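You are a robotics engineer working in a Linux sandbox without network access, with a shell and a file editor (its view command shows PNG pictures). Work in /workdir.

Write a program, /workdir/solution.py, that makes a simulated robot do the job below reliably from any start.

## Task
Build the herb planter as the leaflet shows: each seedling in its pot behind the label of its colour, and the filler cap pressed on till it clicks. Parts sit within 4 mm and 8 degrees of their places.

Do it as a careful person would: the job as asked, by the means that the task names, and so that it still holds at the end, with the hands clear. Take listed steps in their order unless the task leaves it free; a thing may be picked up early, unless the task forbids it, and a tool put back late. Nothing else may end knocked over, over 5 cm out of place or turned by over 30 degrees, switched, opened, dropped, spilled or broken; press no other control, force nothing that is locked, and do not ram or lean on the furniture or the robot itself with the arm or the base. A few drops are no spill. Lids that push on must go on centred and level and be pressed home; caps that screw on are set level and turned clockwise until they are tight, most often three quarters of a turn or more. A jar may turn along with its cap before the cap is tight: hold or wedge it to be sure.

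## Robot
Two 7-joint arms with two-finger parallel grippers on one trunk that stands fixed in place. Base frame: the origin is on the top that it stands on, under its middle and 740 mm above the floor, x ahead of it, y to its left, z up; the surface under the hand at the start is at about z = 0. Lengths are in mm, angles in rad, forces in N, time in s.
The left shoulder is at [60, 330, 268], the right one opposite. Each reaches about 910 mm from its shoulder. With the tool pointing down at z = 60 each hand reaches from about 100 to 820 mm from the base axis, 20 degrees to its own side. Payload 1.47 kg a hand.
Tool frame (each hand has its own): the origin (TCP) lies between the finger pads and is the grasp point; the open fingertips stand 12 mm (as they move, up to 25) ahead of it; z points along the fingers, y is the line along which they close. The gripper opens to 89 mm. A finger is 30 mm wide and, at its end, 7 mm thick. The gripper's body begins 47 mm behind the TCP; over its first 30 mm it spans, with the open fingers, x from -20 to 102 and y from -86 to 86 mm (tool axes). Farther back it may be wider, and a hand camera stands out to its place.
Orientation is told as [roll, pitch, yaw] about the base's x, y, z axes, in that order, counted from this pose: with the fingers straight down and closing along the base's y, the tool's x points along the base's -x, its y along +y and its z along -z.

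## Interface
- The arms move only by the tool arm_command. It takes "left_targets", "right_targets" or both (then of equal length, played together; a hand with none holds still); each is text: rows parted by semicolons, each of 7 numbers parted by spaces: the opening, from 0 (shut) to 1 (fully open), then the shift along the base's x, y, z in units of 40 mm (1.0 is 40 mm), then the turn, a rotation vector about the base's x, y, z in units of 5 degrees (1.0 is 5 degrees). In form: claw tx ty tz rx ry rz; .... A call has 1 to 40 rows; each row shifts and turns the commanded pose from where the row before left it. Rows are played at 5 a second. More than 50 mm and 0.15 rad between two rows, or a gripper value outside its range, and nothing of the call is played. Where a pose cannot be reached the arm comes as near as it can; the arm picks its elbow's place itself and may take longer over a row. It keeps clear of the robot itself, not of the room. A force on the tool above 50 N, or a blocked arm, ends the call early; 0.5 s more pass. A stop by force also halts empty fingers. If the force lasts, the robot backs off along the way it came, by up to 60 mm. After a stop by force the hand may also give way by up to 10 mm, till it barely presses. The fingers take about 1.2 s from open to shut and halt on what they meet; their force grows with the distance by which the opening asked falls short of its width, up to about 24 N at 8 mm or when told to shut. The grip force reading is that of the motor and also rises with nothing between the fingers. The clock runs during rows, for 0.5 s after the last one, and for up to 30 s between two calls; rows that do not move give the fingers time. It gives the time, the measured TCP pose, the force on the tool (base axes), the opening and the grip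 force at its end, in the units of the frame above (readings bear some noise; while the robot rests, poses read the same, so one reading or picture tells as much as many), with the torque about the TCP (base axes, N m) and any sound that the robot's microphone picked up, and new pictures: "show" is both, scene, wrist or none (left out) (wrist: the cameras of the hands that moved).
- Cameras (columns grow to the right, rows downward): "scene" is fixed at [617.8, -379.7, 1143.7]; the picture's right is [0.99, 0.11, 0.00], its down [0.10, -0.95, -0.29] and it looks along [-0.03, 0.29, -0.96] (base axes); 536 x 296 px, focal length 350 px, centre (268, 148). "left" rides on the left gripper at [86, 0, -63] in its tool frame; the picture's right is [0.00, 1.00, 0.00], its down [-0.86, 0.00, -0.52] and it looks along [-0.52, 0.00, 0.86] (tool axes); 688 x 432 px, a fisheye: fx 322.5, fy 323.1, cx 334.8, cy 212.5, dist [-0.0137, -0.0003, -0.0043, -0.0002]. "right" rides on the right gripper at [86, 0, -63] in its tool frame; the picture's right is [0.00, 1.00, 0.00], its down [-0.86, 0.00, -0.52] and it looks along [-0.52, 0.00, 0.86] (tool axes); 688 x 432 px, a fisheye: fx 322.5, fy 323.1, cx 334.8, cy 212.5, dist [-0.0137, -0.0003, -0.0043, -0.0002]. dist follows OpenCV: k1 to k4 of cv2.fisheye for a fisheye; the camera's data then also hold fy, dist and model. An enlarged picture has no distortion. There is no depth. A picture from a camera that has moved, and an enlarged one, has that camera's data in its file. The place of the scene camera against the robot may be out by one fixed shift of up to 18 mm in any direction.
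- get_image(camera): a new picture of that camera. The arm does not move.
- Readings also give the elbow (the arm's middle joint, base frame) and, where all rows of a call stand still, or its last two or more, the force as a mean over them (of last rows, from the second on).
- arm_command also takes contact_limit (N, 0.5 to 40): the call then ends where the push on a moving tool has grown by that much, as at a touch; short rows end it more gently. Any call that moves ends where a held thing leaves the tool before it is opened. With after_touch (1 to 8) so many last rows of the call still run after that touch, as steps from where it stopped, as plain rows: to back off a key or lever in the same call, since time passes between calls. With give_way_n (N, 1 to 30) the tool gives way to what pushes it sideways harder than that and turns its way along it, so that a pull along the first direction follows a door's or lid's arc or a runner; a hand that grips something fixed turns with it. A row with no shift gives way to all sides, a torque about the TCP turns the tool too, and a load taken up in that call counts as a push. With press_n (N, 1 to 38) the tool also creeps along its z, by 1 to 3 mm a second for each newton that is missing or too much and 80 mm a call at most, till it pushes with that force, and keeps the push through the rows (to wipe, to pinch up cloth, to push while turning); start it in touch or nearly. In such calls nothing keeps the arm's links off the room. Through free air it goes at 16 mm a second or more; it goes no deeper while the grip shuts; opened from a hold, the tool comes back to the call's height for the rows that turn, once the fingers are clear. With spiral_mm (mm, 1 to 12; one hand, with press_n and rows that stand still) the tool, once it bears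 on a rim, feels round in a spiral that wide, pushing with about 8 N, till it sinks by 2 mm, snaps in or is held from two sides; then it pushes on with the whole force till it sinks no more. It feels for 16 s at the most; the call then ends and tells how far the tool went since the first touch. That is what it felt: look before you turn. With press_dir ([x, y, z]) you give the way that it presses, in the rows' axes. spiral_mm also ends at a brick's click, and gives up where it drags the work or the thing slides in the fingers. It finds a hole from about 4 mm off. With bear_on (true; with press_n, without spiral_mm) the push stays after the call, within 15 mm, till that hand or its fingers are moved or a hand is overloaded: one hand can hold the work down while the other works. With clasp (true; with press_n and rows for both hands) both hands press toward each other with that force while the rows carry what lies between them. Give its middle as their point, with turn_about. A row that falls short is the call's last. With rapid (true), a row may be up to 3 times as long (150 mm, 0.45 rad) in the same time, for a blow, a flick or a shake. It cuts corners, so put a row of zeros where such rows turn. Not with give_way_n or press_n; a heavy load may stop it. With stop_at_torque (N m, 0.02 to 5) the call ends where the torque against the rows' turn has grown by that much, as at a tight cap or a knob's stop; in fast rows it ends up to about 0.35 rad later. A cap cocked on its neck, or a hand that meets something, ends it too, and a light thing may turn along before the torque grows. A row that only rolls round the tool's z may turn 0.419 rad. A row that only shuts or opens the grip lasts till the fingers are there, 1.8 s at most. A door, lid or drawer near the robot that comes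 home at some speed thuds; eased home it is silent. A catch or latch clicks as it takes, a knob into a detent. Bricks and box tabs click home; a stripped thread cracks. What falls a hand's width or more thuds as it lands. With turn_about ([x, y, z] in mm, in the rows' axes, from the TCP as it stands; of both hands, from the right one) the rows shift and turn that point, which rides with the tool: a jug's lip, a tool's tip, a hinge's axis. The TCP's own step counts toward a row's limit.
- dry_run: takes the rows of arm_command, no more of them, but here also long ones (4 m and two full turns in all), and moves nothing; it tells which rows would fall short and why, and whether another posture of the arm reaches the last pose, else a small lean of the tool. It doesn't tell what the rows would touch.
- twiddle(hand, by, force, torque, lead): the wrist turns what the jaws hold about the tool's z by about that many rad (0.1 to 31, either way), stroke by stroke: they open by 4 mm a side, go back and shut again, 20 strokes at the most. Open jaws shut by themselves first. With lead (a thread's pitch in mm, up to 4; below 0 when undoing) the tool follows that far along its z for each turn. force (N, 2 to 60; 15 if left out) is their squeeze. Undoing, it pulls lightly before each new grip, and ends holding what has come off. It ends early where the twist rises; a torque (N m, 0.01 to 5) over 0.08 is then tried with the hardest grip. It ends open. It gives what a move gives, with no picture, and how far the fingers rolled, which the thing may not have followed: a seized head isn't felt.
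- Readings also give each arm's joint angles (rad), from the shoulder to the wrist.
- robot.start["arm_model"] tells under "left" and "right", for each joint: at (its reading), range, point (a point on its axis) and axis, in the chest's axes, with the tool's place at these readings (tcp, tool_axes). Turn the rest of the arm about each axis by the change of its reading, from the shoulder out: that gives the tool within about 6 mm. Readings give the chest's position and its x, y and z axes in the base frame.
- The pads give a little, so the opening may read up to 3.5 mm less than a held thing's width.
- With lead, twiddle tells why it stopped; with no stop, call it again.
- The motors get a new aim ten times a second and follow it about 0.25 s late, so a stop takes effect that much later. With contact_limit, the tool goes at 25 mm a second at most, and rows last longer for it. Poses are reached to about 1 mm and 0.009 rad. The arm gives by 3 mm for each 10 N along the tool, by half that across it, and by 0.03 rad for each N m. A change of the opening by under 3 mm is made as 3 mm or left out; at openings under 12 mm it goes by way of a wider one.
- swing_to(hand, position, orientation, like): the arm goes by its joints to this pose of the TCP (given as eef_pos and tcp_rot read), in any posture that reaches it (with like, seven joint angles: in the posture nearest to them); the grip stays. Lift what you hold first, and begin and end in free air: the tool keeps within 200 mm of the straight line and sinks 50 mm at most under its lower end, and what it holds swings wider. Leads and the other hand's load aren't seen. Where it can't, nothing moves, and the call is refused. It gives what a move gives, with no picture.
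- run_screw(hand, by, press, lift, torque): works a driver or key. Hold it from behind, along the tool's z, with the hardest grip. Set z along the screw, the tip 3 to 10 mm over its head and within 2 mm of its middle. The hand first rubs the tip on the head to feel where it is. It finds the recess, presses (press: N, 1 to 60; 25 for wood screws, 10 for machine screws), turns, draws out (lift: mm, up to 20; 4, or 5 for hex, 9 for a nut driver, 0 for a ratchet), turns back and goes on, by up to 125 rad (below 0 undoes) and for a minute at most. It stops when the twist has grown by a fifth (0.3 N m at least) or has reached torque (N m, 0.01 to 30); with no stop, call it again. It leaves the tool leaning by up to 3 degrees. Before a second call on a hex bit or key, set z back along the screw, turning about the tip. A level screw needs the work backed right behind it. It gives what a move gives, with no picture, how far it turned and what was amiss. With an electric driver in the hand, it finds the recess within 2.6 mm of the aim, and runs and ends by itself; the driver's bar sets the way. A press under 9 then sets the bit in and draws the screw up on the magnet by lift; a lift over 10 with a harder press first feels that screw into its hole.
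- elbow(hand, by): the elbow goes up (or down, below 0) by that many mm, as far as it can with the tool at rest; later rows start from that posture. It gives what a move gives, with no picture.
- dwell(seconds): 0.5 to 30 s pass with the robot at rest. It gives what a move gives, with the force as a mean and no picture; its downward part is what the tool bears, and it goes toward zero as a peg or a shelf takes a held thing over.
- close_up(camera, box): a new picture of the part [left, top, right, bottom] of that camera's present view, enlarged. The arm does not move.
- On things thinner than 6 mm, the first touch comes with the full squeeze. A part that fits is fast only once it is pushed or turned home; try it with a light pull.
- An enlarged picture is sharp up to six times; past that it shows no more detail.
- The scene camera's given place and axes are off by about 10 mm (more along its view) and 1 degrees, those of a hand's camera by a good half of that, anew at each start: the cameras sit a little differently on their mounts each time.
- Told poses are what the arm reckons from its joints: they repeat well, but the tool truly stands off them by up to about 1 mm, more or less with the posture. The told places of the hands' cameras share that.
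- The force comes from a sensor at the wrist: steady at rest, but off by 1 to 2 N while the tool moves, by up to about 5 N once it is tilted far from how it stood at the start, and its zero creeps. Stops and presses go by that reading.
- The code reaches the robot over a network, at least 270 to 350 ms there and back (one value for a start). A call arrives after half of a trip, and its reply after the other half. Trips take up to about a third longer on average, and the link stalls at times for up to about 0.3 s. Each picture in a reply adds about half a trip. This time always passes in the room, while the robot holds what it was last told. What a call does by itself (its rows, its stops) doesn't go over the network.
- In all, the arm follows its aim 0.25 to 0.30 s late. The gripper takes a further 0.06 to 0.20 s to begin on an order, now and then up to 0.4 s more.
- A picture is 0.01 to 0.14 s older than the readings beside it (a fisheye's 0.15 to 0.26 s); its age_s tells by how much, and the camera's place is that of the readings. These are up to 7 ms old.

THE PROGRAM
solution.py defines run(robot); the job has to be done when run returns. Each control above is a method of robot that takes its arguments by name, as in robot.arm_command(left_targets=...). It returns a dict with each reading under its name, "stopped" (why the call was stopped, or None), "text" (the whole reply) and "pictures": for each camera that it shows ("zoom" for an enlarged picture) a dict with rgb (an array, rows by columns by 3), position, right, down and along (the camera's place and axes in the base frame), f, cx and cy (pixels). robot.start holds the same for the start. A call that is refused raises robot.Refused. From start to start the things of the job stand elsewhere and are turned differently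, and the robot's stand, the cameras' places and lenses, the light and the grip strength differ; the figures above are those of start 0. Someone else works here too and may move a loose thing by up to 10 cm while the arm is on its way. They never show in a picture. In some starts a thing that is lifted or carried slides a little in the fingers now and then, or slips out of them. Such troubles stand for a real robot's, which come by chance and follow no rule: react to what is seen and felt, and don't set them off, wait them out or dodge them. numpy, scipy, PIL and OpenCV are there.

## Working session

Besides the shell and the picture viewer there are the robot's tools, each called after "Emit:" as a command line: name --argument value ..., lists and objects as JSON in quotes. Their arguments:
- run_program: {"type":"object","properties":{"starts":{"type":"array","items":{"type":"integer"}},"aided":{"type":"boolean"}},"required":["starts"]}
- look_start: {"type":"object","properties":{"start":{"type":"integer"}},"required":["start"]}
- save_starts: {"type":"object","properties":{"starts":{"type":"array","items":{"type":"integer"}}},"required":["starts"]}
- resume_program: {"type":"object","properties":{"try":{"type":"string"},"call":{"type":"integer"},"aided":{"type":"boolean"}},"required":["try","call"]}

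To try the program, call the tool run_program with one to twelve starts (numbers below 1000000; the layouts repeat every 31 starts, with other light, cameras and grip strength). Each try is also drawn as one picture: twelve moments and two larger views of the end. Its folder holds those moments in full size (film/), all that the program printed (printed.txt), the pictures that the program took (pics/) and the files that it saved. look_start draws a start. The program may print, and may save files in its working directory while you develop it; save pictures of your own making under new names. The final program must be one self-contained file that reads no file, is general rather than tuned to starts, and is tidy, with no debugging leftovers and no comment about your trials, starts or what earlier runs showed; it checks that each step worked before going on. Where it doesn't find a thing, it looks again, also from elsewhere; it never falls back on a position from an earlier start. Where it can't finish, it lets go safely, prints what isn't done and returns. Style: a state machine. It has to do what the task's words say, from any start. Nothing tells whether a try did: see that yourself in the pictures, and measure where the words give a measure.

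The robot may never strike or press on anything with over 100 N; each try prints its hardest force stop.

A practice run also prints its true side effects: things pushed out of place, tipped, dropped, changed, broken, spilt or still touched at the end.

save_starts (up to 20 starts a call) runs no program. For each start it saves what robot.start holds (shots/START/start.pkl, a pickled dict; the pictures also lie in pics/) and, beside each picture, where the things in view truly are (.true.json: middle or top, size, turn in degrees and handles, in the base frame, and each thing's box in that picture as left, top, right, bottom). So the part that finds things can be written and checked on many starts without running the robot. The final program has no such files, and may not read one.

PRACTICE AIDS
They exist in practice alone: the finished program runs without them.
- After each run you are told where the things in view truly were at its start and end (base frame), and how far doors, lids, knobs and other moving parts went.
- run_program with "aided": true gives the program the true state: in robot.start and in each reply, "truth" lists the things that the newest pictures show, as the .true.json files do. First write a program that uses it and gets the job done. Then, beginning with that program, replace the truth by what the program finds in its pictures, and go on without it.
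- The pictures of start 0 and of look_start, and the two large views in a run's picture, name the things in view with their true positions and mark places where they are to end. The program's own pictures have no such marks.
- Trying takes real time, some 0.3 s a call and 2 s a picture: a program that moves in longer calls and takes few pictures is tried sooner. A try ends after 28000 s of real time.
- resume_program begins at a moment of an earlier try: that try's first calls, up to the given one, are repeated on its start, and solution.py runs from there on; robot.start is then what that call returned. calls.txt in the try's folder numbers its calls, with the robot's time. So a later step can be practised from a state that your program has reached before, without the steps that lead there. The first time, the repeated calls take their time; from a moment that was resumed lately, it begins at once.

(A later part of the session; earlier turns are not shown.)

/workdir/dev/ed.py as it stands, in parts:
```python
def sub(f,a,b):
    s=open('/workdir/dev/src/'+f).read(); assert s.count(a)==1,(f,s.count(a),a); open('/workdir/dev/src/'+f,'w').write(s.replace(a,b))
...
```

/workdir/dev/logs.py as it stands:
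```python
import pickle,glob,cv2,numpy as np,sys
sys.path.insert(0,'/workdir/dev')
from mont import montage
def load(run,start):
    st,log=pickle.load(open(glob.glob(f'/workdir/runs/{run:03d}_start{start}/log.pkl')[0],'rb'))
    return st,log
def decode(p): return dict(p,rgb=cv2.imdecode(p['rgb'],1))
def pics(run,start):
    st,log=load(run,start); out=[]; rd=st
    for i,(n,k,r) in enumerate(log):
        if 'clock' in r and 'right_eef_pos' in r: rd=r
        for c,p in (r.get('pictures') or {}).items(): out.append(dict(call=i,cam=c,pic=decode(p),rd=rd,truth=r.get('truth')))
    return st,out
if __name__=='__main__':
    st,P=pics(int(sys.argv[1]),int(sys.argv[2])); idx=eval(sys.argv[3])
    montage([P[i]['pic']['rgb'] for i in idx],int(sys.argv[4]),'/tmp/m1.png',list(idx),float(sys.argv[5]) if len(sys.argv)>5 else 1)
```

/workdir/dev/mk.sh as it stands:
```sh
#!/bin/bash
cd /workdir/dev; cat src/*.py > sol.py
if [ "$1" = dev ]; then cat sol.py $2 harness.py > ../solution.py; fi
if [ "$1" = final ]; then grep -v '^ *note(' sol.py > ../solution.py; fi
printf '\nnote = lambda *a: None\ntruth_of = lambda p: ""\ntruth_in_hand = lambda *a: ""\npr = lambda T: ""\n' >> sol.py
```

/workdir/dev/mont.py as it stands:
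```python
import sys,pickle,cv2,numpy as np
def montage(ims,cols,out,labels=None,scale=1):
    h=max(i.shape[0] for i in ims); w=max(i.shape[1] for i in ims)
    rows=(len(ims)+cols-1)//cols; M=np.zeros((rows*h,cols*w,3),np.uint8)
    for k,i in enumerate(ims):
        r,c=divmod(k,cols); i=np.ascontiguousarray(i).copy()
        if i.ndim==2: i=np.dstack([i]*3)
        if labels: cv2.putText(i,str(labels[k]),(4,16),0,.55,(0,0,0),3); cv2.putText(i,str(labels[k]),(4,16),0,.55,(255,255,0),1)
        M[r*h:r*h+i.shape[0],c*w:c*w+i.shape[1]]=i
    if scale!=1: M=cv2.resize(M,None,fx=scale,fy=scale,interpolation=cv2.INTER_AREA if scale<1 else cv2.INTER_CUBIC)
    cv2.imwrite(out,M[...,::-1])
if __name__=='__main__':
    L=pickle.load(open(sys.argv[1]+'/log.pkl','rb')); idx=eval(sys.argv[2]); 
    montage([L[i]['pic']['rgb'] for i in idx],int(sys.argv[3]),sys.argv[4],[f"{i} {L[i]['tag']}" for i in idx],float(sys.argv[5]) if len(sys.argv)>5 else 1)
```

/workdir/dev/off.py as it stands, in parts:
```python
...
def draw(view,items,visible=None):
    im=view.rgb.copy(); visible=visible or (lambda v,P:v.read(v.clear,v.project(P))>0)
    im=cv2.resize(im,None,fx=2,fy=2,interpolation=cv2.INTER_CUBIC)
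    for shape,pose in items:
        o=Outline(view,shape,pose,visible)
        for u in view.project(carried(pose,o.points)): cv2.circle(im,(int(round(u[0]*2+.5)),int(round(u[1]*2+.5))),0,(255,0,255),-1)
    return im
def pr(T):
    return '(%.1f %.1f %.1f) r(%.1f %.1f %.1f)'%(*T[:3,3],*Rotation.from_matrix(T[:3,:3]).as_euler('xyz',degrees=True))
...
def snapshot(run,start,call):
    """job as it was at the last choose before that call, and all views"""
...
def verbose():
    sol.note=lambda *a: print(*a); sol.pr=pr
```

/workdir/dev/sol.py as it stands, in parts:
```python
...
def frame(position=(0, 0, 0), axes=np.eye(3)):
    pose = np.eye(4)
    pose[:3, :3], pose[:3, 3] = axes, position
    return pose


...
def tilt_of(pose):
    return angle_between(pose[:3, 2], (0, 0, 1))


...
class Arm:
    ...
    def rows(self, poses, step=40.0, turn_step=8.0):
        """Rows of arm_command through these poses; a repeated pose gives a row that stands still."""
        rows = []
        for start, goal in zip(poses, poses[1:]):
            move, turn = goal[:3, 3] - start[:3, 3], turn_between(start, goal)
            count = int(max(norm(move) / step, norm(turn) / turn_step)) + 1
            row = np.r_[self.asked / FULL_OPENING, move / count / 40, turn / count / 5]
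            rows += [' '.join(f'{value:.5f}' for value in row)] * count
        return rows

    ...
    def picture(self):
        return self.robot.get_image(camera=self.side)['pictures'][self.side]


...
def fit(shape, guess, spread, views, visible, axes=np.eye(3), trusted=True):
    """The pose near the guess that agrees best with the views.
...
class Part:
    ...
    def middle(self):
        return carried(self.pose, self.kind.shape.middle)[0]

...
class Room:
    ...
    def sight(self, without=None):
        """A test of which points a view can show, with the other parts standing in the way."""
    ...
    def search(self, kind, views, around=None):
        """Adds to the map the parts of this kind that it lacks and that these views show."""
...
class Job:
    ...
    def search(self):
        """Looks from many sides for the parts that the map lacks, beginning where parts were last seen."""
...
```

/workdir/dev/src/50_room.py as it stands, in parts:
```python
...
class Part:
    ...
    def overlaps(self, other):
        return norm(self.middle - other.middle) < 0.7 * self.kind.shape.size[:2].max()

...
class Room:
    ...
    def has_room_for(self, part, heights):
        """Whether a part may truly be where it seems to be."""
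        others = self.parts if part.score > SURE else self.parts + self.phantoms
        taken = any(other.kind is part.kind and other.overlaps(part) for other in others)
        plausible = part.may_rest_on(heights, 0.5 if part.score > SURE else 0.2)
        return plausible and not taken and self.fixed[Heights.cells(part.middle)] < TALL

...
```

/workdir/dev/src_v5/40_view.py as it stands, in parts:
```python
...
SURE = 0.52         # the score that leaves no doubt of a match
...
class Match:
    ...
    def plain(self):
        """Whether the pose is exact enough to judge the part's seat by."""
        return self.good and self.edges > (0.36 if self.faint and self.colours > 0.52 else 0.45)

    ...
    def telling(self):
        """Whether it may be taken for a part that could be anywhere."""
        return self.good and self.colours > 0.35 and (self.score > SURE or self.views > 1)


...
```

View /tmp/m1.png

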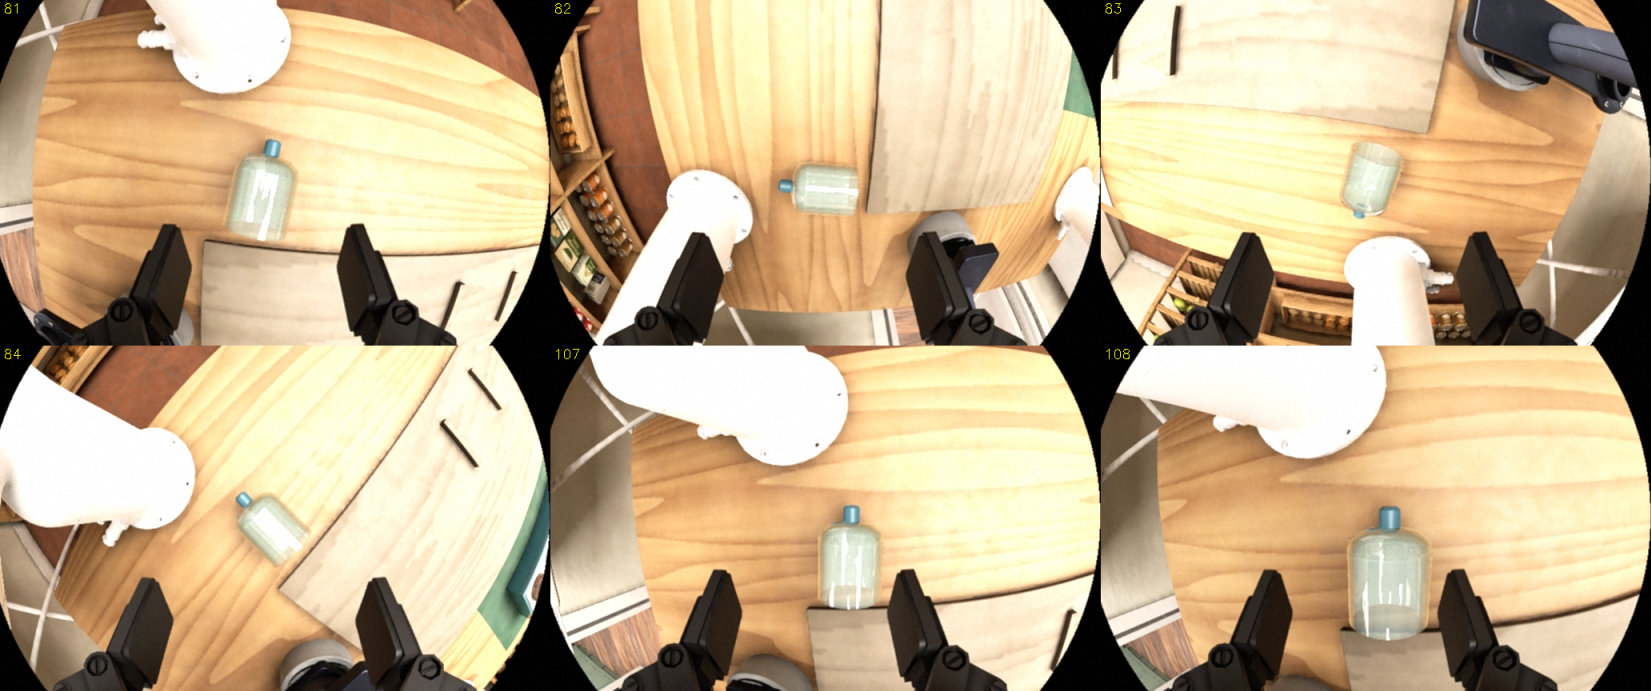

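```bash
cd /workdir/dev; cat > t45.py <<'E'
from off import *
j,V=snapshot(27,21,252)
verbose()
k=j.kinds['cloche']; views=V[82:85]
print([ (p.kind.name,p.middle.round()) for p in j.room.parts if p.kind is k], len(j.room.phantoms))
true=frame((108.8,142.5,27.6),Rotation.from_euler('xyz',(0,90,84),degrees=True).as_matrix())
visible=j.room.sight()
for v in V[81:85]:
    m=fit(k.shape,true,(1,1,1,1,1,1),[v],visible); print('true',pr(m.pose),round(m.edges,2),round(m.colours,2))
m=fit(k.shape,true,(1,1,1,1,1,1),views,visible); print('true all',pr(m.pose),round(m.edges,2),round(m.colours,2))
of=sol.fit
def f(shape,guess,spread,vs,*a,**kw):
    m=of(shape,guess,spread,vs,*a,**kw); print('  fit',pr(guess),'tilt %.0f'%tilt_of(guess),'->',pr(m.pose),'tilt %.0f'%tilt_of(m.pose),round(m.edges,2),round(m.colours,2),round(m.doubt,2),len(vs),m.telling); return m
sol.fit=f
j.room.search(k,views,np.array((115,182,0)))
ims=[draw(v,[(k.shape,true)])[200:700,400:1000] for v in V[81:85]]
montage(ims,2,'/tmp/m1.png',list(range(4)),1)
E
python3 t45.py
```

```text
[('cloche', array([ 333., -270.,   88.])), ('cloche', array([ 403., -268.,   88.]))] 1
true (108.8 142.6 28.0) r(-179.9 89.5 -96.1) 0.47 0.63
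true (109.6 142.7 26.4) r(-0.6 89.5 84.6) 0.44 0.71
true (108.9 143.8 26.8) r(-0.1 89.8 84.0) 0.54 0.69
true (109.0 143.1 26.7) r(-0.3 89.9 84.1) 0.45 0.57
true all (109.2 143.5 26.5) r(-0.2 89.1 84.2) 0.46 0.66
  fit (119.5 140.7 32.8) r(-90.0 90.0 0.0) tilt 90 -> (109.2 143.6 26.3) r(0.0 88.9 84.5) tilt 89 0.46 0.65 0.02 3 True
  fit (114.6 144.6 45.9) r(-180.0 74.0 -90.0) tilt 106 -> (119.4 144.5 41.7) r(179.9 74.0 -83.6) tilt 106 0.25 0.76 0.0 3 True
  fit (132.3 171.6 63.9) r(180.0 46.0 -60.0) tilt 134 -> (145.0 176.1 65.2) r(179.1 45.5 -30.6) tilt 134 0.11 0.76 0.04 3 False
  fit (105.7 164.4 63.9) r(-180.0 46.0 -90.0) tilt 134 -> (109.9 159.4 63.3) r(179.9 45.1 -85.4) tilt 135 0.12 0.76 0.01 3 False
  fit (117.2 151.1 45.9) r(-180.0 74.0 -90.0) tilt 106 -> (112.7 144.6 43.9) r(-180.0 74.0 -90.9) tilt 106 0.21 0.77 0.02 3 False
  fit (117.7 143.3 32.7) r(-90.0 90.0 0.0) tilt 90 -> (109.2 143.6 26.3) r(0.0 88.9 84.5) tilt 89 0.46 0.65 0.01 3 True
  fit (116.3 178.1 63.9) r(-180.0 46.0 -90.0) tilt 134 -> (116.0 166.5 47.3) r(179.8 45.0 -84.3) tilt 135 0.15 0.8 0.1 3 False
  fit (152.7 160.7 45.9) r(180.0 74.0 -60.0) tilt 106 -> (158.0 157.7 46.6) r(179.9 74.4 -54.3) tilt 106 0.08 0.68 0.01 3 False
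  fit (116.3 144.5 45.9) r(-180.0 74.0 -90.0) tilt 106 -> (114.3 144.4 43.5) r(180.0 73.2 -88.2) tilt 107 0.24 0.77 0.01 3 True
  fit (116.7 141.1 32.7) r(-90.0 90.0 0.0) tilt 90 -> (109.2 143.6 26.3) r(0.0 88.9 84.5) tilt 89 0.46 0.65 0.01 3 True
  fit (151.8 154.1 45.9) r(180.0 74.0 -60.0) tilt 106 -> (135.1 144.8 49.4) r(-179.7 76.4 -74.2) tilt 104 0.14 0.71 0.04 3 False
  fit (187.1 215.7 45.9) r(180.0 74.0 -0.0) tilt 106 -> (188.8 216.1 48.4) r(-180.0 73.3 -0.2) tilt 107 0.04 0.55 0.0 3 False
patch cloche [118 218  31] 0.7
  fit (105.6 146.5 17.8) r(-0.0 80.0 80.0) tilt 80 -> (109.3 143.5 26.8) r(-27.4 89.0 57.0) tilt 89 0.46 0.65 0.01 3 True
  fit (105.6 146.4 43.4) r(180.0 80.0 -100.0) tilt 100 -> (109.2 143.5 26.7) r(22.5 89.0 106.9) tilt 89 0.46 0.63 0.04 3 True
  fit (142.0 176.8 87.2) r(180.0 40.0 -60.0) tilt 140 -> (153.9 175.5 82.5) r(167.7 46.2 -60.9) tilt 133 0.07 0.8 0.03 3 False
  fit (118.2 153.9 67.5) r(-180.0 60.0 -90.0) tilt 120 -> (109.8 144.6 47.9) r(-173.9 72.6 -88.4) tilt 107 0.23 0.77 0.08 3 True
  fit (130.8 146.6 17.8) r(0.0 80.0 100.0) tilt 80 -> (109.3 143.6 25.9) r(47.3 87.8 131.8) tilt 89 0.46 0.63 0.07 3 True
  fit (118.2 170.3 87.2) r(180.0 40.0 -90.0) tilt 140 -> (126.0 163.8 81.0) r(174.6 42.9 -90.2) tilt 137 0.13 0.7 0.02 3 False
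  fit (163.4 172.9 67.5) r(180.0 60.0 -45.0) tilt 120 -> (158.8 175.2 82.3) r(179.7 48.2 -44.9) tilt 132 0.12 0.79 0.04 3 False
  fit (130.8 146.5 43.4) r(-180.0 80.0 -80.0) tilt 100 -> (119.5 144.5 41.8) r(-177.4 74.0 -80.7) tilt 106 0.25 0.76 0.04 3 True
patch cloche [121 212  43] 0.32
  fit (108.6 140.5 29.8) r(-0.0 80.0 80.0) tilt 80 -> (109.2 143.5 27.2) r(-31.8 89.1 52.6) tilt 89 0.46 0.63 0.04 3 True
  fit (96.8 153.1 5.8) r(0.0 60.0 67.5) tilt 60 -> (107.4 148.3 1.8) r(-13.0 64.8 66.2) tilt 66 0.22 0.61 0.04 3 False
  fit (133.8 140.5 55.4) r(-180.0 80.0 -80.0) tilt 100 -> (116.8 143.4 47.0) r(-172.5 75.0 -81.5) tilt 105 0.24 0.77 0.09 3 True
  fit (108.6 140.4 55.4) r(180.0 80.0 -100.0) tilt 100 -> (109.4 142.3 44.1) r(176.1 78.9 -99.8) tilt 101 0.25 0.73 0.05 3 True
  fit (133.8 140.6 29.8) r(0.0 80.0 100.0) tilt 80 -> (113.4 142.8 29.8) r(106.0 88.9 -166.6) tilt 90 0.36 0.61 0.09 3 True
  fit (179.7 236.6 5.8) r(0.0 60.0 -157.5) tilt 60 -> (185.6 236.9 11.5) r(2.9 71.2 -156.8) tilt 71 0.08 0.53 0.02 3 False
  fit (84.9 149.1 29.8) r(-0.0 80.0 60.0) tilt 80 -> (104.2 144.2 27.4) r(-79.6 88.0 1.0) tilt 90 0.37 0.63 0.09 3 True
  fit (121.2 148.3 5.8) r(-0.0 60.0 90.0) tilt 60 -> (107.6 149.3 2.0) r(9.1 62.7 90.4) tilt 63 0.23 0.59 0.04 3 True
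patch cloche [112 215  19] 0.12
  fit (112.2 150.9 55.5) r(-180.0 60.0 -90.0) tilt 120 -> (113.9 145.3 46.1) r(178.7 71.0 -90.3) tilt 109 0.22 0.77 0.02 3 False
  fit (99.6 143.4 31.4) r(180.0 80.0 -100.0) tilt 100 -> (109.3 143.5 26.9) r(21.8 89.1 106.2) tilt 89 0.47 0.65 0.03 3 True
  fit (124.8 143.5 31.4) r(-180.0 80.0 -80.0) tilt 100 -> (109.3 143.5 26.9) r(-55.9 88.5 28.5) tilt 89 0.46 0.64 0.05 3 True
  fit (136.0 173.8 75.2) r(180.0 40.0 -60.0) tilt 140 -> (136.6 166.5 77.2) r(178.5 43.0 -60.1) tilt 137 0.13 0.74 0.02 3 False
  fit (136.7 155.9 55.5) r(180.0 60.0 -67.5) tilt 120 -> (119.8 144.7 41.8) r(-159.9 72.8 -62.1) tilt 106 0.24 0.75 0.08 3 True
  fit (112.2 167.3 75.2) r(180.0 40.0 -90.0) tilt 140 -> (109.9 160.2 70.7) r(-178.6 49.1 -89.8) tilt 131 0.13 0.64 0.01 3 False
  fit (87.7 155.7 55.5) r(-180.0 60.0 -112.5) tilt 120 -> (108.4 147.4 48.2) r(163.8 65.6 -114.3) tilt 113 0.24 0.76 0.08 3 True
  fit (148.5 152.2 31.4) r(180.0 80.0 -60.0) tilt 100 -> (152.0 151.9 33.6) r(-178.1 85.5 -59.3) tilt 95 0.06 0.66 0.02 3 False
patch cloche [112 206  34] 0.04
  fit (112.2 141.9 70.5) r(-180.0 60.0 -90.0) tilt 120 -> (107.6 142.6 48.1) r(-168.4 77.0 -85.2) tilt 103 0.24 0.6 0.08 3 True
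  fit (136.0 164.8 90.2) r(180.0 40.0 -60.0) tilt 140 -> (148.4 171.3 88.0) r(166.5 41.4 -60.2) tilt 137 0.08 0.76 0.03 3 False
  fit (157.4 160.9 70.5) r(180.0 60.0 -45.0) tilt 120 -> (157.1 157.0 70.7) r(-170.3 65.1 -44.0) tilt 114 0.1 0.8 0.02 3 False
  fit (112.2 158.3 90.2) r(180.0 40.0 -90.0) tilt 140 -> (108.6 152.3 79.2) r(-175.0 49.4 -89.4) tilt 130 0.13 0.77 0.02 3 False
  fit (136.7 146.9 70.5) r(180.0 60.0 -67.5) tilt 120 -> (121.1 142.2 63.4) r(-163.2 61.6 -66.9) tilt 117 0.19 0.76 0.04 3 False
  fit (153.4 182.3 90.2) r(180.0 40.0 -30.0) tilt 140 -> (153.2 172.6 90.1) r(-177.0 41.2 -30.0) tilt 139 0.06 0.79 0.02 3 False
  fit (124.8 134.5 46.4) r(-180.0 80.0 -80.0) tilt 100 -> (109.4 143.1 32.5) r(-149.1 86.9 -64.8) tilt 93 0.4 0.62 0.09 3 True
  fit (99.6 134.4 46.4) r(180.0 80.0 -100.0) tilt 100 -> (109.0 143.3 27.9) r(39.7 89.4 123.9) tilt 90 0.45 0.61 0.1 3 True
search cloche 1 3 []/workdir/dev/sol.py:1063: UserWarning: Gimbal lock detected. Setting third angle to zero since it is not possible to uniquely determine all angles.
  match = fit(kind.shape, guess.pose, guess.spread, seen_in, visible, trusted=False)
```

View /tmp/m1.png

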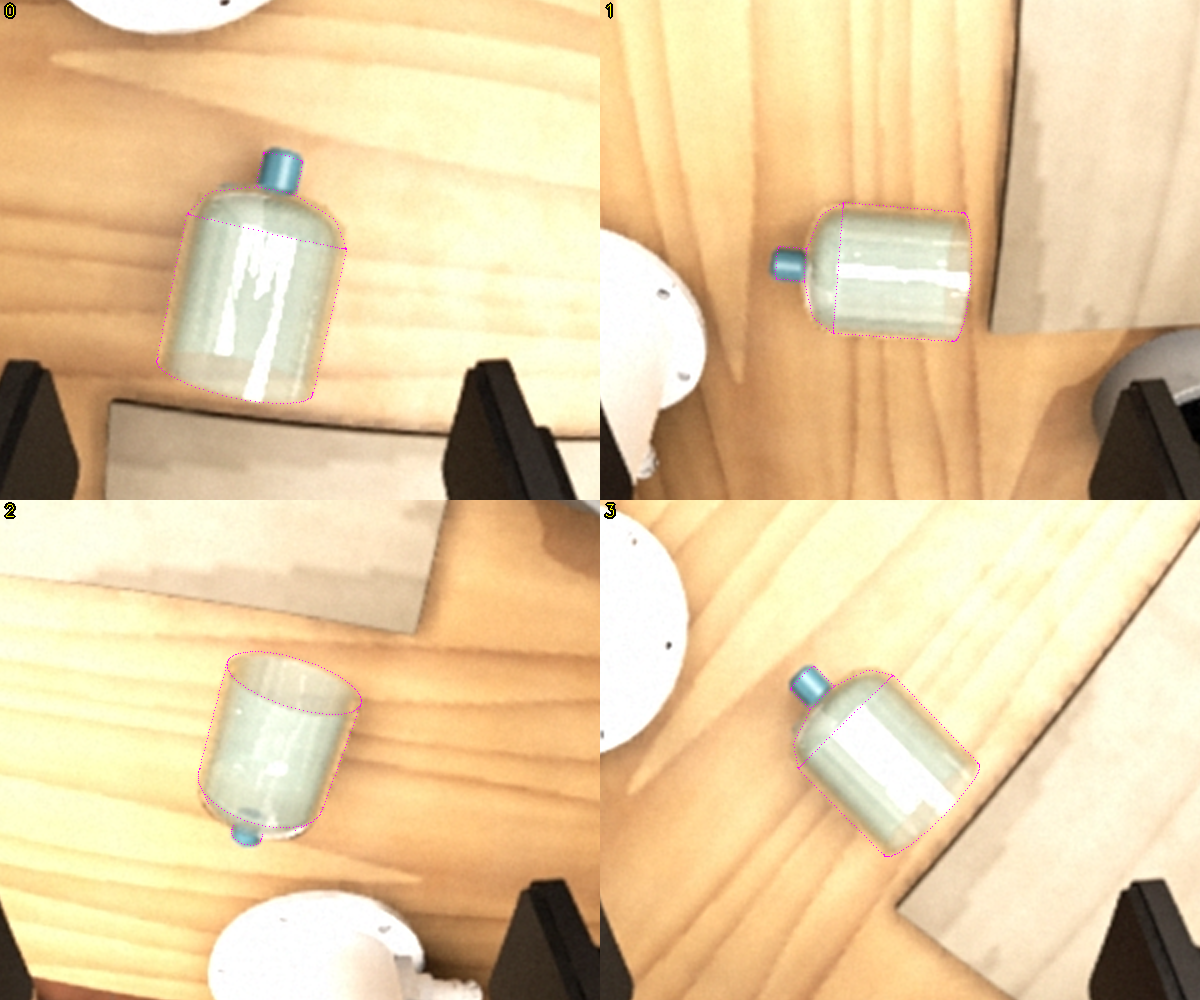

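```bash
cd /workdir/runs; for f in 02[0-8]_start*/trace.txt; do grep -H "search .* \[(" $f | python3 -c "
import sys,re
for l in sys.stdin:
    for m in re.finditer(r'array\(\[(.*?)\]\), (\d+), np.float64\((.*?)\)',l):
        if float(m[3])<0.39: print(l.split('/')[0], l.split(']')[0].split('[')[1], l.split('search ')[1].split('[')[0], re.sub(' +','',m[1]), m[2], m[3])
"; done
```

```text
021_start8 661 1454s p56 cloche 1 4  238.,-291.,28. 90 0.37
021_start8 778 1783s p89 cloche 1 4  216.,-279.,29. 106 0.31
026_start25 531 1158s p171 cloche 1 2  175.,188.,29. 90 0.34
026_start25 625 1390s p200 cloche 1 4  158.,184.,26. 88 0.36
026_start25 720 1628s p231 cloche 1 4  158.,184.,27. 89 0.36
026_start25 820 1881s p264 cloche 1 4  158.,184.,27. 89 0.36
026_start25 920 2131s p297 cloche 1 4  159.,184.,27. 89 0.36
026_start25 1019 2385s p330 cloche 1 4  159.,184.,26. 88 0.36
027_start25  41   77s p11 cloche 3 11  127.,186.,30. 105 0.38
028_start25  41   77s p11 cloche 3 11  127.,186.,29. 105 0.38
028_start25  77  183s p23 cloche 1 3  531.,-80.,109. 85 0.27
```

```bash
cd /workdir/dev; cat > /tmp/e.py <<'E'
from ed import *
sub('40_view.py',"return self.good and self.colours > 0.35 and (self.score > SURE or self.views > 1)","return self.good and self.colours > 0.35 and self.score > (0.3 if self.views > 1 else SURE)")
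sub('50_room.py','''        """Whether a part may truly be where it seems to be."""
        others = self.parts if part.score > SURE else self.parts + self.phantoms
        taken = any(other.kind is part.kind and other.overlaps(part) for other in others)
''','''        """Whether a part may truly be where it seems to be. Where two looks came to nothing, it has to be plain."""
        mapped, vain = (sum(other.kind is part.kind and other.overlaps(part) for other in others)
                        for others in (self.parts, self.phantoms))
        taken = mapped or (vain > 1 and part.score < SURE)
''')
E
PYTHONPATH=. python3 /tmp/e.py; ./mk.sh; python3 t45.py 2>&1 | grep "^search"; ./mk.sh final; python3 lint.py ../solution.py; wc ../solution.py; head -40 ../solution.py
```

```text
search cloche 1 3 [(array([113., 183.,  27.]), 89, np.float64(0.47))]
unused global run
undefined set()
 1914 11381 98007 ../solution.py
"""Builds the herb planter of the leaflet.

The wrist camera finds every part by its colour and measures it by fitting a model of its edges. The trough goes
on to the work mat; the other parts follow in the leaflet's order, each measured again in the fingers just above
its seat and checked by a picture once it is let go. Lengths are in mm and angles in degrees; poses are 4 x 4 frames.
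"""
from dataclasses import dataclass, replace
from functools import cached_property
from itertools import chain, islice, product

import cv2
import numpy as np
from numpy.linalg import inv, norm
from scipy.ndimage import affine_transform, binary_erosion, distance_transform_edt, gaussian_filter, gaussian_filter1d
from scipy.spatial.transform import Rotation


# ---------------------------------------------------------------------------------------------------- frames

def frame(position=(0, 0, 0), axes=np.eye(3)):
    pose = np.eye(4)
    pose[:3, :3], pose[:3, 3] = axes, position
    return pose


def shift(x=0.0, y=0.0, z=0.0):
    return frame((x, y, z))


def spin(x=0.0, y=0.0, z=0.0):
    """The frame turned by this rotation vector."""
    return frame(axes=Rotation.from_rotvec((x, y, z), degrees=True).as_matrix())


def carried(pose, points):
    """Points of a frame (or of a stack of frames), in the frame's parent."""
    return np.asarray(points) @ np.swapaxes(pose[..., :3, :3], -1, -2) + pose[..., None, :3, 3]


def turn_between(start, goal):
```

Emit:
run_program --starts '[31,32,33,34,35,36,37,38,39,40,41,42]'

```text
start 31: the simulator could not run this start; take another

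start 32: the simulator could not run this start; take another

start 33: the simulator could not run this start; take another

start 34: the program ran to its end; ended at 805 s after 407 calls; force stops 0; side effects: none; picture: runs/029_start34/film.png
truly, at the start (base frame, mm): glazed trough middle [430.0, -96.0, 35.0], turned 0.0 degrees; planter deck middle [430.0, 41.0, 32.0], turned 0.0 degrees; clay herb pot middle [225.0, 71.0, 30.0], turned 0.0 degrees; sweet basil seedling middle [603.0, -14.0, 44.0], turned -27.0 degrees; sweet basil label middle [692.0, -119.0, 31.0], turned 0.0 degrees; herb cloche middle [138.0, 101.0, 50.0], turned 4.0 degrees; clay herb pot middle [225.0, -24.0, 30.0], turned 0.0 degrees; red perilla seedling middle [620.0, -119.0, 44.0], turned 0.0 degrees; red perilla label middle [692.0, 71.0, 31.0], turned 0.0 degrees; herb cloche middle [115.0, -24.0, 50.0], turned 0.0 degrees; clay herb pot middle [225.0, -119.0, 30.0], turned 0.0 degrees; golden marjoram seedling middle [620.0, 71.0, 44.0], turned 0.0 degrees; golden marjoram label middle [692.0, -24.0, 31.0], turned 0.0 degrees; herb cloche middle [115.0, -119.0, 50.0], turned 0.0 degrees; water gauge middle [765.0, 26.0, 48.0], turned 0.0 degrees; filler cap middle [779.0, -73.0, 20.0], turned -54.0 degrees
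truly, at the end (base frame, mm): glazed trough middle [434.0, -282.0, 25.0], turned 0.0 degrees; planter deck middle [435.0, -281.0, 52.0], turned 0.0 degrees; clay herb pot middle [340.0, -269.0, 42.0], turned 1.0 degrees; sweet basil seedling middle [340.0, -269.0, 60.0], turned -24.0 degrees; sweet basil label middle [340.0, -319.0, 69.0], turned 0.0 degrees; herb cloche middle [340.0, -269.0, 88.0], turned 4.0 degrees; clay herb pot middle [410.0, -268.0, 42.0], turned 1.0 degrees; red perilla seedling middle [410.0, -268.0, 60.0], turned -2.0 degrees; red perilla label middle [410.0, -318.0, 69.0], turned 0.0 degrees; herb cloche middle [410.0, -269.0, 88.0], turned 0.0 degrees; clay herb pot middle [480.0, -267.0, 42.0], turned 0.0 degrees; golden marjoram seedling middle [479.0, -267.0, 60.0], turned 1.0 degrees; golden marjoram label middle [480.0, -319.0, 69.0], turned 0.0 degrees; herb cloche middle [481.0, -267.0, 88.0], turned 0.0 degrees; water gauge middle [538.0, -255.0, 58.0], turned 1.0 degrees; filler cap middle [539.0, -303.0, 62.0], turned -24.0 degrees
The herb planter is built.

start 35: the program ran to its end; ended at 809 s after 392 calls; force stops 0; side effects: none; picture: runs/029_start35/film.png
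truly, at the start (base frame, mm): glazed trough middle [416.0, -184.0, 34.0], turned -83.0 degrees; planter deck middle [430.0, 41.0, 32.0], turned 0.0 degrees; clay herb pot middle [225.0, 71.0, 30.0], turned 0.0 degrees; sweet basil seedling middle [620.0, -24.0, 44.0], turned 0.0 degrees; sweet basil label middle [692.0, -119.0, 31.0], turned 0.0 degrees; herb cloche middle [115.0, 71.0, 50.0], turned 0.0 degrees; clay herb pot middle [225.0, -24.0, 30.0], turned 0.0 degrees; red perilla seedling middle [620.0, -119.0, 44.0], turned 0.0 degrees; red perilla label middle [692.0, 71.0, 31.0], turned 0.0 degrees; herb cloche middle [75.0, 152.0, 45.0], turned 83.0 degrees; clay herb pot middle [225.0, -119.0, 30.0], turned 0.0 degrees; golden marjoram seedling middle [635.0, 86.0, 44.0], turned -165.0 degrees; golden marjoram label middle [692.0, -24.0, 31.0], turned 0.0 degrees; herb cloche middle [115.0, -119.0, 50.0], turned 0.0 degrees; water gauge middle [765.0, 26.0, 48.0], turned 0.0 degrees; filler cap middle [765.0, -74.0, 20.0], turned 0.0 degrees
truly, at the end (base frame, mm): glazed trough middle [431.0, -274.0, 25.0], turned -179.0 degrees; planter deck middle [432.0, -275.0, 52.0], turned 1.0 degrees; clay herb pot middle [337.0, -263.0, 42.0], turned 1.0 degrees; sweet basil seedling middle [339.0, -263.0, 60.0], turned 2.0 degrees; sweet basil label middle [338.0, -314.0, 69.0], turned 1.0 degrees; herb cloche middle [338.0, -262.0, 88.0], turned 2.0 degrees; clay herb pot middle [408.0, -262.0, 42.0], turned 2.0 degrees; red perilla seedling middle [408.0, -262.0, 60.0], turned 5.0 degrees; red perilla label middle [408.0, -313.0, 69.0], turned 1.0 degrees; herb cloche middle [478.0, -261.0, 88.0], turned 83.0 degrees; clay herb pot middle [477.0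, -261.0, 42.0], turned 1.0 degrees; golden marjoram seedling middle [476.0, -260.0, 60.0], turned -166.0 degrees; golden marjoram label middle [478.0, -310.0, 69.0], turned 1.0 degrees; herb cloche middle [408.0, -263.0, 88.0], turned -1.0 degrees; water gauge middle [536.0, -247.0, 58.0], turned 1.0 degrees; filler cap middle [537.0, -295.0, 62.0], turned -43.0 degrees
The trough has slipped from the fingers.
The herb planter is built.

start 36: the simulator could not run this start; take another

start 37: the simulator could not run this start; take another

start 38: the simulator could not run this start; take another

start 39: the program ran to its end; ended at 787 s after 392 calls; force stops 0; side effects: none; picture: runs/029_start39/film.png
truly, at the start (base frame, mm): glazed trough middle [405.0, -156.0, 35.0], turned 45.0 degrees; planter deck middle [430.0, 41.0, 32.0], turned 0.0 degrees; clay herb pot middle [225.0, 71.0, 30.0], turned 0.0 degrees; sweet basil seedling middle [620.0, -24.0, 44.0], turned 0.0 degrees; sweet basil label middle [692.0, -119.0, 31.0], turned 0.0 degrees; herb cloche middle [103.0, 151.0, 40.0], turned -75.0 degrees; clay herb pot middle [225.0, -24.0, 30.0], turned 0.0 degrees; red perilla seedling middle [620.0, -119.0, 44.0], turned 0.0 degrees; red perilla label middle [692.0, 71.0, 31.0], turned 0.0 degrees; herb cloche middle [130.0, 49.0, 50.0], turned -100.0 degrees; clay herb pot middle [225.0, -119.0, 30.0], turned 0.0 degrees; golden marjoram seedling middle [638.0, 74.0, 44.0], turned 170.0 degrees; golden marjoram label middle [692.0, -24.0, 31.0], turned 0.0 degrees; herb cloche middle [122.0, -202.0, 40.0], turned 122.0 degrees; water gauge middle [765.0, 26.0, 48.0], turned 0.0 degrees; filler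 cap middle [745.0, -70.0, 20.0], turned -105.0 degrees
truly, at the end (base frame, mm): glazed trough middle [426.0, -276.0, 25.0], turned 0.0 degrees; planter deck middle [427.0, -276.0, 52.0], turned 0.0 degrees; clay herb pot middle [403.0, -262.0, 42.0], turned -1.0 degrees; sweet basil seedling middle [333.0, -262.0, 60.0], turned 1.0 degrees; sweet basil label middle [332.0, -315.0, 69.0], turned 0.0 degrees; herb cloche middle [403.0, -262.0, 88.0], turned -74.0 degrees; clay herb pot middle [333.0, -262.0, 42.0], turned 1.0 degrees; red perilla seedling middle [403.0, -262.0, 60.0], turned 0.0 degrees; red perilla label middle [403.0, -314.0, 69.0], turned 0.0 degrees; herb cloche middle [334.0, -262.0, 88.0], turned -100.0 degrees; clay herb pot middle [473.0, -262.0, 42.0], turned 0.0 degrees; golden marjoram seedling middle [472.0, -262.0, 60.0], turned 165.0 degrees; golden marjoram label middle [473.0, -312.0, 69.0], turned 0.0 degrees; herb cloche middle [474.0, -262.0, 88.0], turned 122.0 degrees; water gauge middle [532.0, -250.0, 58.0], turned 0.0 degrees; filler cap middle [532.0, -298.0, 62.0], turned -105.0 degrees
The herb planter is built.

start 40: the program ran to its end; ended at 958 s after 453 calls; force stops 0; side effects: none; picture: runs/029_start40/film.png
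truly, at the start (base frame, mm): glazed trough middle [392.0, -203.0, 33.0], turned -113.0 degrees; planter deck middle [430.0, 41.0, 32.0], turned 0.0 degrees; clay herb pot middle [225.0, 71.0, 30.0], turned 0.0 degrees; sweet basil seedling middle [620.0, -24.0, 44.0], turned 0.0 degrees; sweet basil label middle [692.0, -119.0, 31.0], turned 0.0 degrees; herb cloche middle [140.0, 74.0, 50.0], turned -75.0 degrees; clay herb pot middle [225.0, -24.0, 30.0], turned 0.0 degrees; red perilla seedling middle [620.0, -119.0, 44.0], turned 0.0 degrees; red perilla label middle [692.0, 71.0, 31.0], turned 0.0 degrees; herb cloche middle [115.0, -24.0, 50.0], turned 0.0 degrees; clay herb pot middle [225.0, -119.0, 30.0], turned 0.0 degrees; golden marjoram seedling middle [623.0, 90.0, 44.0], turned -171.0 degrees; golden marjoram label middle [692.0, -24.0, 31.0], turned 0.0 degrees; herb cloche middle [99.0, -207.0, 40.0], turned 154.0 degrees; water gauge middle [765.0, 26.0, 48.0], turned 0.0 degrees; filler cap middle [765.0, -74.0, 20.0], turned 0.0 degrees
truly, at the end (base frame, mm): glazed trough middle [434.0, -278.0, 25.0], turned 180.0 degrees; planter deck middle [434.0, -277.0, 52.0], turned 0.0 degrees; clay herb pot middle [340.0, -263.0, 42.0], turned 6.0 degrees; sweet basil seedling middle [341.0, -264.0, 60.0], turned -1.0 degrees; sweet basil label middle [340.0, -314.0, 69.0], turned 0.0 degrees; herb cloche middle [341.0, -263.0, 88.0], turned -75.0 degrees; clay herb pot middle [410.0, -263.0, 42.0], turned 0.0 degrees; red perilla seedling middle [410.0, -264.0, 60.0], turned 1.0 degrees; red perilla label middle [409.0, -315.0, 69.0], turned 0.0 degrees; herb cloche middle [410.0, -265.0, 88.0], turned 0.0 degrees; clay herb pot middle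 [480.0, -264.0, 42.0], turned 0.0 degrees; golden marjoram seedling middle [480.0, -264.0, 60.0], turned -173.0 degrees; golden marjoram label middle [479.0, -313.0, 69.0], turned 0.0 degrees; herb cloche middle [481.0, -264.0, 88.0], turned 153.0 degrees; water gauge middle [539.0, -251.0, 58.0], turned 0.0 degrees; filler cap middle [538.0, -299.0, 62.0], turned 15.0 degrees
The pot has slipped from the fingers.
The cap has slipped from the fingers.
The herb planter is built.

start 41: the program ran to its end; ended at 1314 s after 623 calls; force stops 0; side effects: none; picture: runs/029_start41/film.png
truly, at the start (base frame, mm): glazed trough middle [417.0, -199.0, 33.0], turned 97.0 degrees; planter deck middle [430.0, 41.0, 32.0], turned 0.0 degrees; clay herb pot middle [225.0, 71.0, 30.0], turned 0.0 degrees; sweet basil seedling middle [638.0, -18.0, 44.0], turned 0.0 degrees; sweet basil label middle [692.0, -119.0, 31.0], turned 0.0 degrees; herb cloche middle [133.0, 116.0, 50.0], turned -94.0 degrees; clay herb pot middle [225.0, -24.0, 30.0], turned 0.0 degrees; red perilla seedling middle [620.0, -119.0, 44.0], turned 0.0 degrees; red perilla label middle [692.0, 71.0, 31.0], turned 0.0 degrees; herb cloche middle [115.0, -24.0, 50.0], turned 0.0 degrees; clay herb pot middle [225.0, -119.0, 30.0], turned 0.0 degrees; golden marjoram seedling middle [638.0, 89.0, 44.0], turned 106.0 degrees; golden marjoram label middle [692.0, -24.0, 31.0], turned 0.0 degrees; herb cloche middle [115.0, -119.0, 50.0], turned 0.0 degrees; water gauge middle [765.0, 26.0, 48.0], turned 0.0 degrees; filler cap middle [765.0, -74.0, 20.0], turned 0.0 degrees
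truly, at the end (base frame, mm): glazed trough middle [422.0, -282.0, 25.0], turned 1.0 degrees; planter deck middle [423.0, -282.0, 52.0], turned 1.0 degrees; clay herb pot middle [328.0, -270.0, 42.0], turned 0.0 degrees; sweet basil seedling middle [329.0, -269.0, 60.0], turned -1.0 degrees; sweet basil label middle [328.0, -320.0, 69.0], turned 1.0 degrees; herb cloche middle [329.0, -269.0, 88.0], turned -93.0 degrees; clay herb pot middle [397.0, -268.0, 42.0], turned 0.0 degrees; red perilla seedling middle [398.0, -269.0, 60.0], turned -2.0 degrees; red perilla label middle [398.0, -319.0, 69.0], turned 1.0 degrees; herb cloche middle [398.0, -268.0, 88.0], turned -2.0 degrees; clay herb pot middle [468.0, -267.0, 42.0], turned 0.0 degrees; golden marjoram seedling middle [467.0, -268.0, 60.0], turned 104.0 degrees; golden marjoram label middle [468.0, -319.0, 69.0], turned 1.0 degrees; herb cloche middle [468.0, -267.0, 88.0], turned 0.0 degrees; water gauge middle [527.0, -255.0, 58.0], turned 1.0 degrees; filler cap middle [527.0, -303.0, 62.0], turned 10.0 degrees
The purple label has slipped from the fingers.
The cap has slipped from the fingers.
The herb planter is built.

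start 42: the program ran to its end; ended at 1580 s after 781 calls; force stops 0; side effects: hp herb2 broken; picture: runs/029_start42/film.png
truly, at the start (base frame, mm): glazed trough middle [430.0, -96.0, 35.0], turned 0.0 degrees; planter deck middle [430.0, 41.0, 32.0], turned 0.0 degrees; clay herb pot middle [225.0, 71.0, 30.0], turned 0.0 degrees; sweet basil seedling middle [620.0, -24.0, 44.0], turned 0.0 degrees; sweet basil label middle [692.0, -119.0, 31.0], turned 0.0 degrees; herb cloche middle [147.0, 118.0, 50.0], turned -30.0 degrees; clay herb pot middle [225.0, -24.0, 30.0], turned 0.0 degrees; red perilla seedling middle [620.0, -119.0, 44.0], turned 0.0 degrees; red perilla label middle [692.0, 71.0, 31.0], turned 0.0 degrees; herb cloche middle [115.0, -24.0, 50.0], turned 0.0 degrees; clay herb pot middle [225.0, -119.0, 30.0], turned 0.0 degrees; golden marjoram seedling middle [620.0, 71.0, 44.0], turned 0.0 degrees; golden marjoram label middle [692.0, -24.0, 31.0], turned 0.0 degrees; herb cloche middle [118.0, -216.0, 40.0], turned -52.0 degrees; water gauge middle [765.0, 26.0, 48.0], turned 0.0 degrees; filler cap middle [765.0, -74.0, 20.0], turned 0.0 degrees
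truly, at the end (base frame, mm): glazed trough middle [433.0, -280.0, 25.0], turned 0.0 degrees; planter deck middle [432.0, -281.0, 52.0], turned 0.0 degrees; clay herb pot middle [407.0, -267.0, 42.0], turned 0.0 degrees; sweet basil seedling middle [339.0, -268.0, 60.0], turned 1.0 degrees; sweet basil label middle [692.0, -119.0, 31.0], turned 0.0 degrees; herb cloche middle [338.0, -267.0, 88.0], turned -30.0 degrees; clay herb pot middle [337.0, -267.0, 42.0], turned -1.0 degrees; red perilla seedling middle [408.0, -267.0, 60.0], turned 1.0 degrees; red perilla label middle [692.0, 71.0, 31.0], turned 0.0 degrees; herb cloche middle [408.0, -268.0, 88.0], turned 0.0 degrees; clay herb pot middle [475.0, -268.0, 42.0], turned -11.0 degrees; golden marjoram seedling middle [474.0, -269.0, 55.0], turned -11.0 degrees; golden marjoram label middle [692.0, -24.0, 31.0], turned 0.0 degrees; herb cloche middle [530.0, -243.0, 89.0], turned -54.0 degrees; water gauge middle [765.0, 26.0, 48.0], turned 0.0 degrees; filler cap middle [765.0, -74.0, 20.0], turned 0.0 degrees
Cannot go on: the cloche cannot be brought to its place
Not done: cloche, green label, purple label, yellow label, gauge, cap, the cap's click
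```

View /workdir/runs/029_start42/film.png

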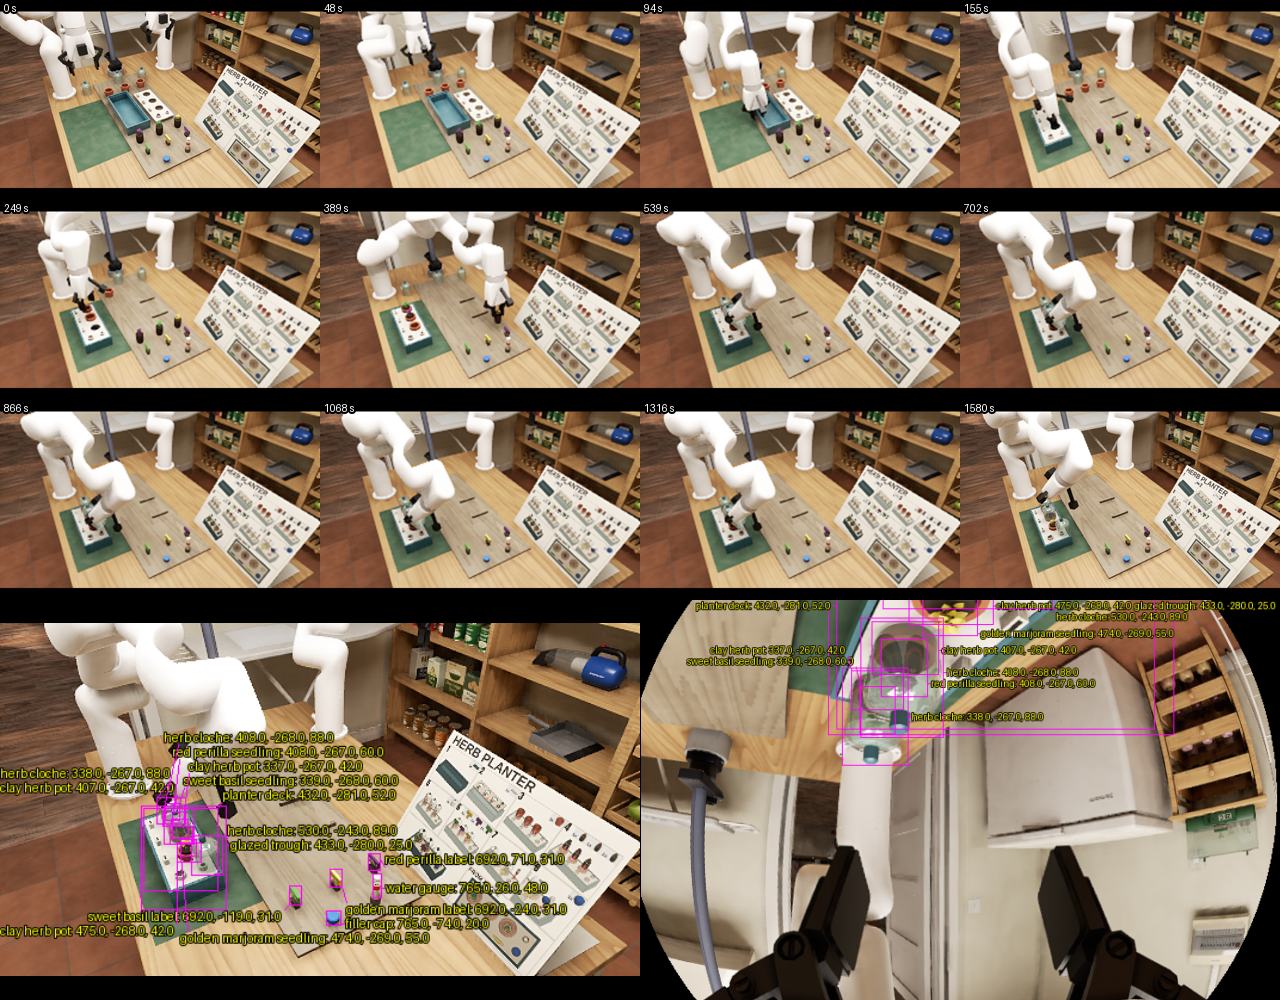

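```bash
cd /workdir/runs/029_start42; cat printed.txt; ls pics | wc -l; ls pics/*right.png | tr '\n' ' ' | sed 's/pics\///g; s/_right.png//g' | cut -c1-1500; echo; awk '$1>175 && $1<330' calls.txt | tr '\n' ';' | sed 's/arm_command/a/g; s/get_image/IMG/g; s/ s / /g' | cut -c1-2500
```

```text
Cannot go on: the cloche cannot be brought to its place
Not done: cloche, green label, purple label, yellow label, gauge, cap, the cap's click
242
000 011 016 020 023 029 032 038 042 046 050 054 059 061 067 069 074 076 082 086 089 094 096 100 102 113 117 119 124 126 129 132 138 141 143 148 150 153 155 161 164 166 171 173 176 179 184 188 190 194 196 199 201 206 210 212 216 219 221 223 229 232 234 238 241 243 245 250 254 256 260 262 265 267 272 276 279 283 285 288 290 296 300 302 307 309 312 315 317 349 351 382 384 416 418 450 452 483 485 516 518 550 552 583 585 616 618 649 651 682 684 715 717 748 750 781 783 814 816 

176 341.7 a;177 344.8 a;178 346.7 a;179 347.2 IMG;180 349.3 a;181 349.9 IMG;182 354.1 a;183 354.6 IMG;184 356.8 a;185 357.3 IMG;186 359.5 a;187 364.4 a;188 366.3 a;189 368.6 a;190 369.1 IMG;191 370.5 dry_run;192 375.3 a;193 375.9 IMG;194 378.4 a;195 379.0 IMG;196 381.4 a;197 384.5 a;198 386.3 a;199 386.9 IMG;200 389.0 a;201 389.6 IMG;202 394.5 a;203 395.0 IMG;204 397.2 a;205 397.7 IMG;206 399.8 a;207 405.0 a;208 406.6 a;209 408.9 a;210 409.4 IMG;211 412.1 dry_run;212 417.5 a;213 418.0 IMG;214 420.6 a;215 421.2 IMG;216 423.9 a;217 426.2 a;218 428.2 a;219 428.8 IMG;220 430.9 a;221 431.5 IMG;222 436.9 a;223 437.5 IMG;224 440.3 a;225 440.9 IMG;226 443.1 a;227 446.4 a;228 448.8 a;229 451.1 a;230 451.6 IMG;231 453.8 dry_run;232 458.2 a;233 459.7 a;234 460.2 IMG;235 462.9 a;236 463.5 IMG;237 466.1 a;238 468.4 a;239 470.5 a;240 471.0 IMG;241 473.2 a;242 473.7 IMG;243 478.8 a;244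 481.0 a;245 481.6 IMG;246 484.4 a;247 484.9 IMG;248 487.1 a;249 491.3 a;250 493.2 a;251 495.5 a;252 496.1 IMG;253 497.9 dry_run;254 503.2 a;255 504.8 a;256 505.3 IMG;257 508.0 a;258 508.5 IMG;259 511.4 a;260 516.0 a;261 518.6 a;262 519.2 IMG;263 526.4 a;264 526.9 IMG;265 532.6 a;266 535.5 a;267 536.1 IMG;268 539.2 a;269 539.8 IMG;270 542.2 a;271 542.8 IMG;272 545.1 a;273 547.5 a;274 549.1 a;275 551.1 a;276 552.8 a;277 554.9 a;278 556.6 a;279 558.7 a;280 560.4 a;281 562.3 a;282 564.0 a;283 565.9 a;284 567.6 a;285 569.9 a;286 571.6 a;287 573.6 a;288 575.2 a;289 577.5 a;290 579.2 a;291 581.4 a;292 583.2 a;293 585.3 a;294 587.0 a;295 589.3 a;296 591.1 a;297 593.2 a;298 594.7 a;299 597.1 a;300 598.7 a;301 599.2 IMG;302 602.2 a;303 602.8 IMG;304 605.1 a;305 607.2 a;306 608.9 a;307 611.2 a;308 612.8 a;309 615.1 a;310 616.8 a;311 618.9 a;312 620.6 a;313 622.6 a;314 624.3 a;315 626.4 a;316 628.0 a;317 630.1 a;318 631.8 a;319 633.9 a;320 635.6 a;321 637.7 a;322 639.4 a;323 641.5 a;324 643.4 a;325 645.4 a;326 647.1 a;327 649.1 a;328 651.0 a;329 653.2 a;
```

```bash
cd /workdir/dev; cat > pm.py <<'E'
import sys,numpy as np
from PIL import Image
from mont import montage
d=f'/workdir/runs/{sys.argv[1]}/pics/'; idx=eval(sys.argv[2])
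montage([np.array(Image.open(d+'%03d_right.png'%i).convert('RGB')) for i in idx],int(sys.argv[3]),'/tmp/m1.png',list(idx),float(sys.argv[4]) if len(sys.argv)>4 else 1)
E
python3 pm.py 029_start42 "[229,290,296,300,302,307,309,312,315,317,349,351]" 3 0.85; ./mk.sh dev
```

```text
(no output)
```

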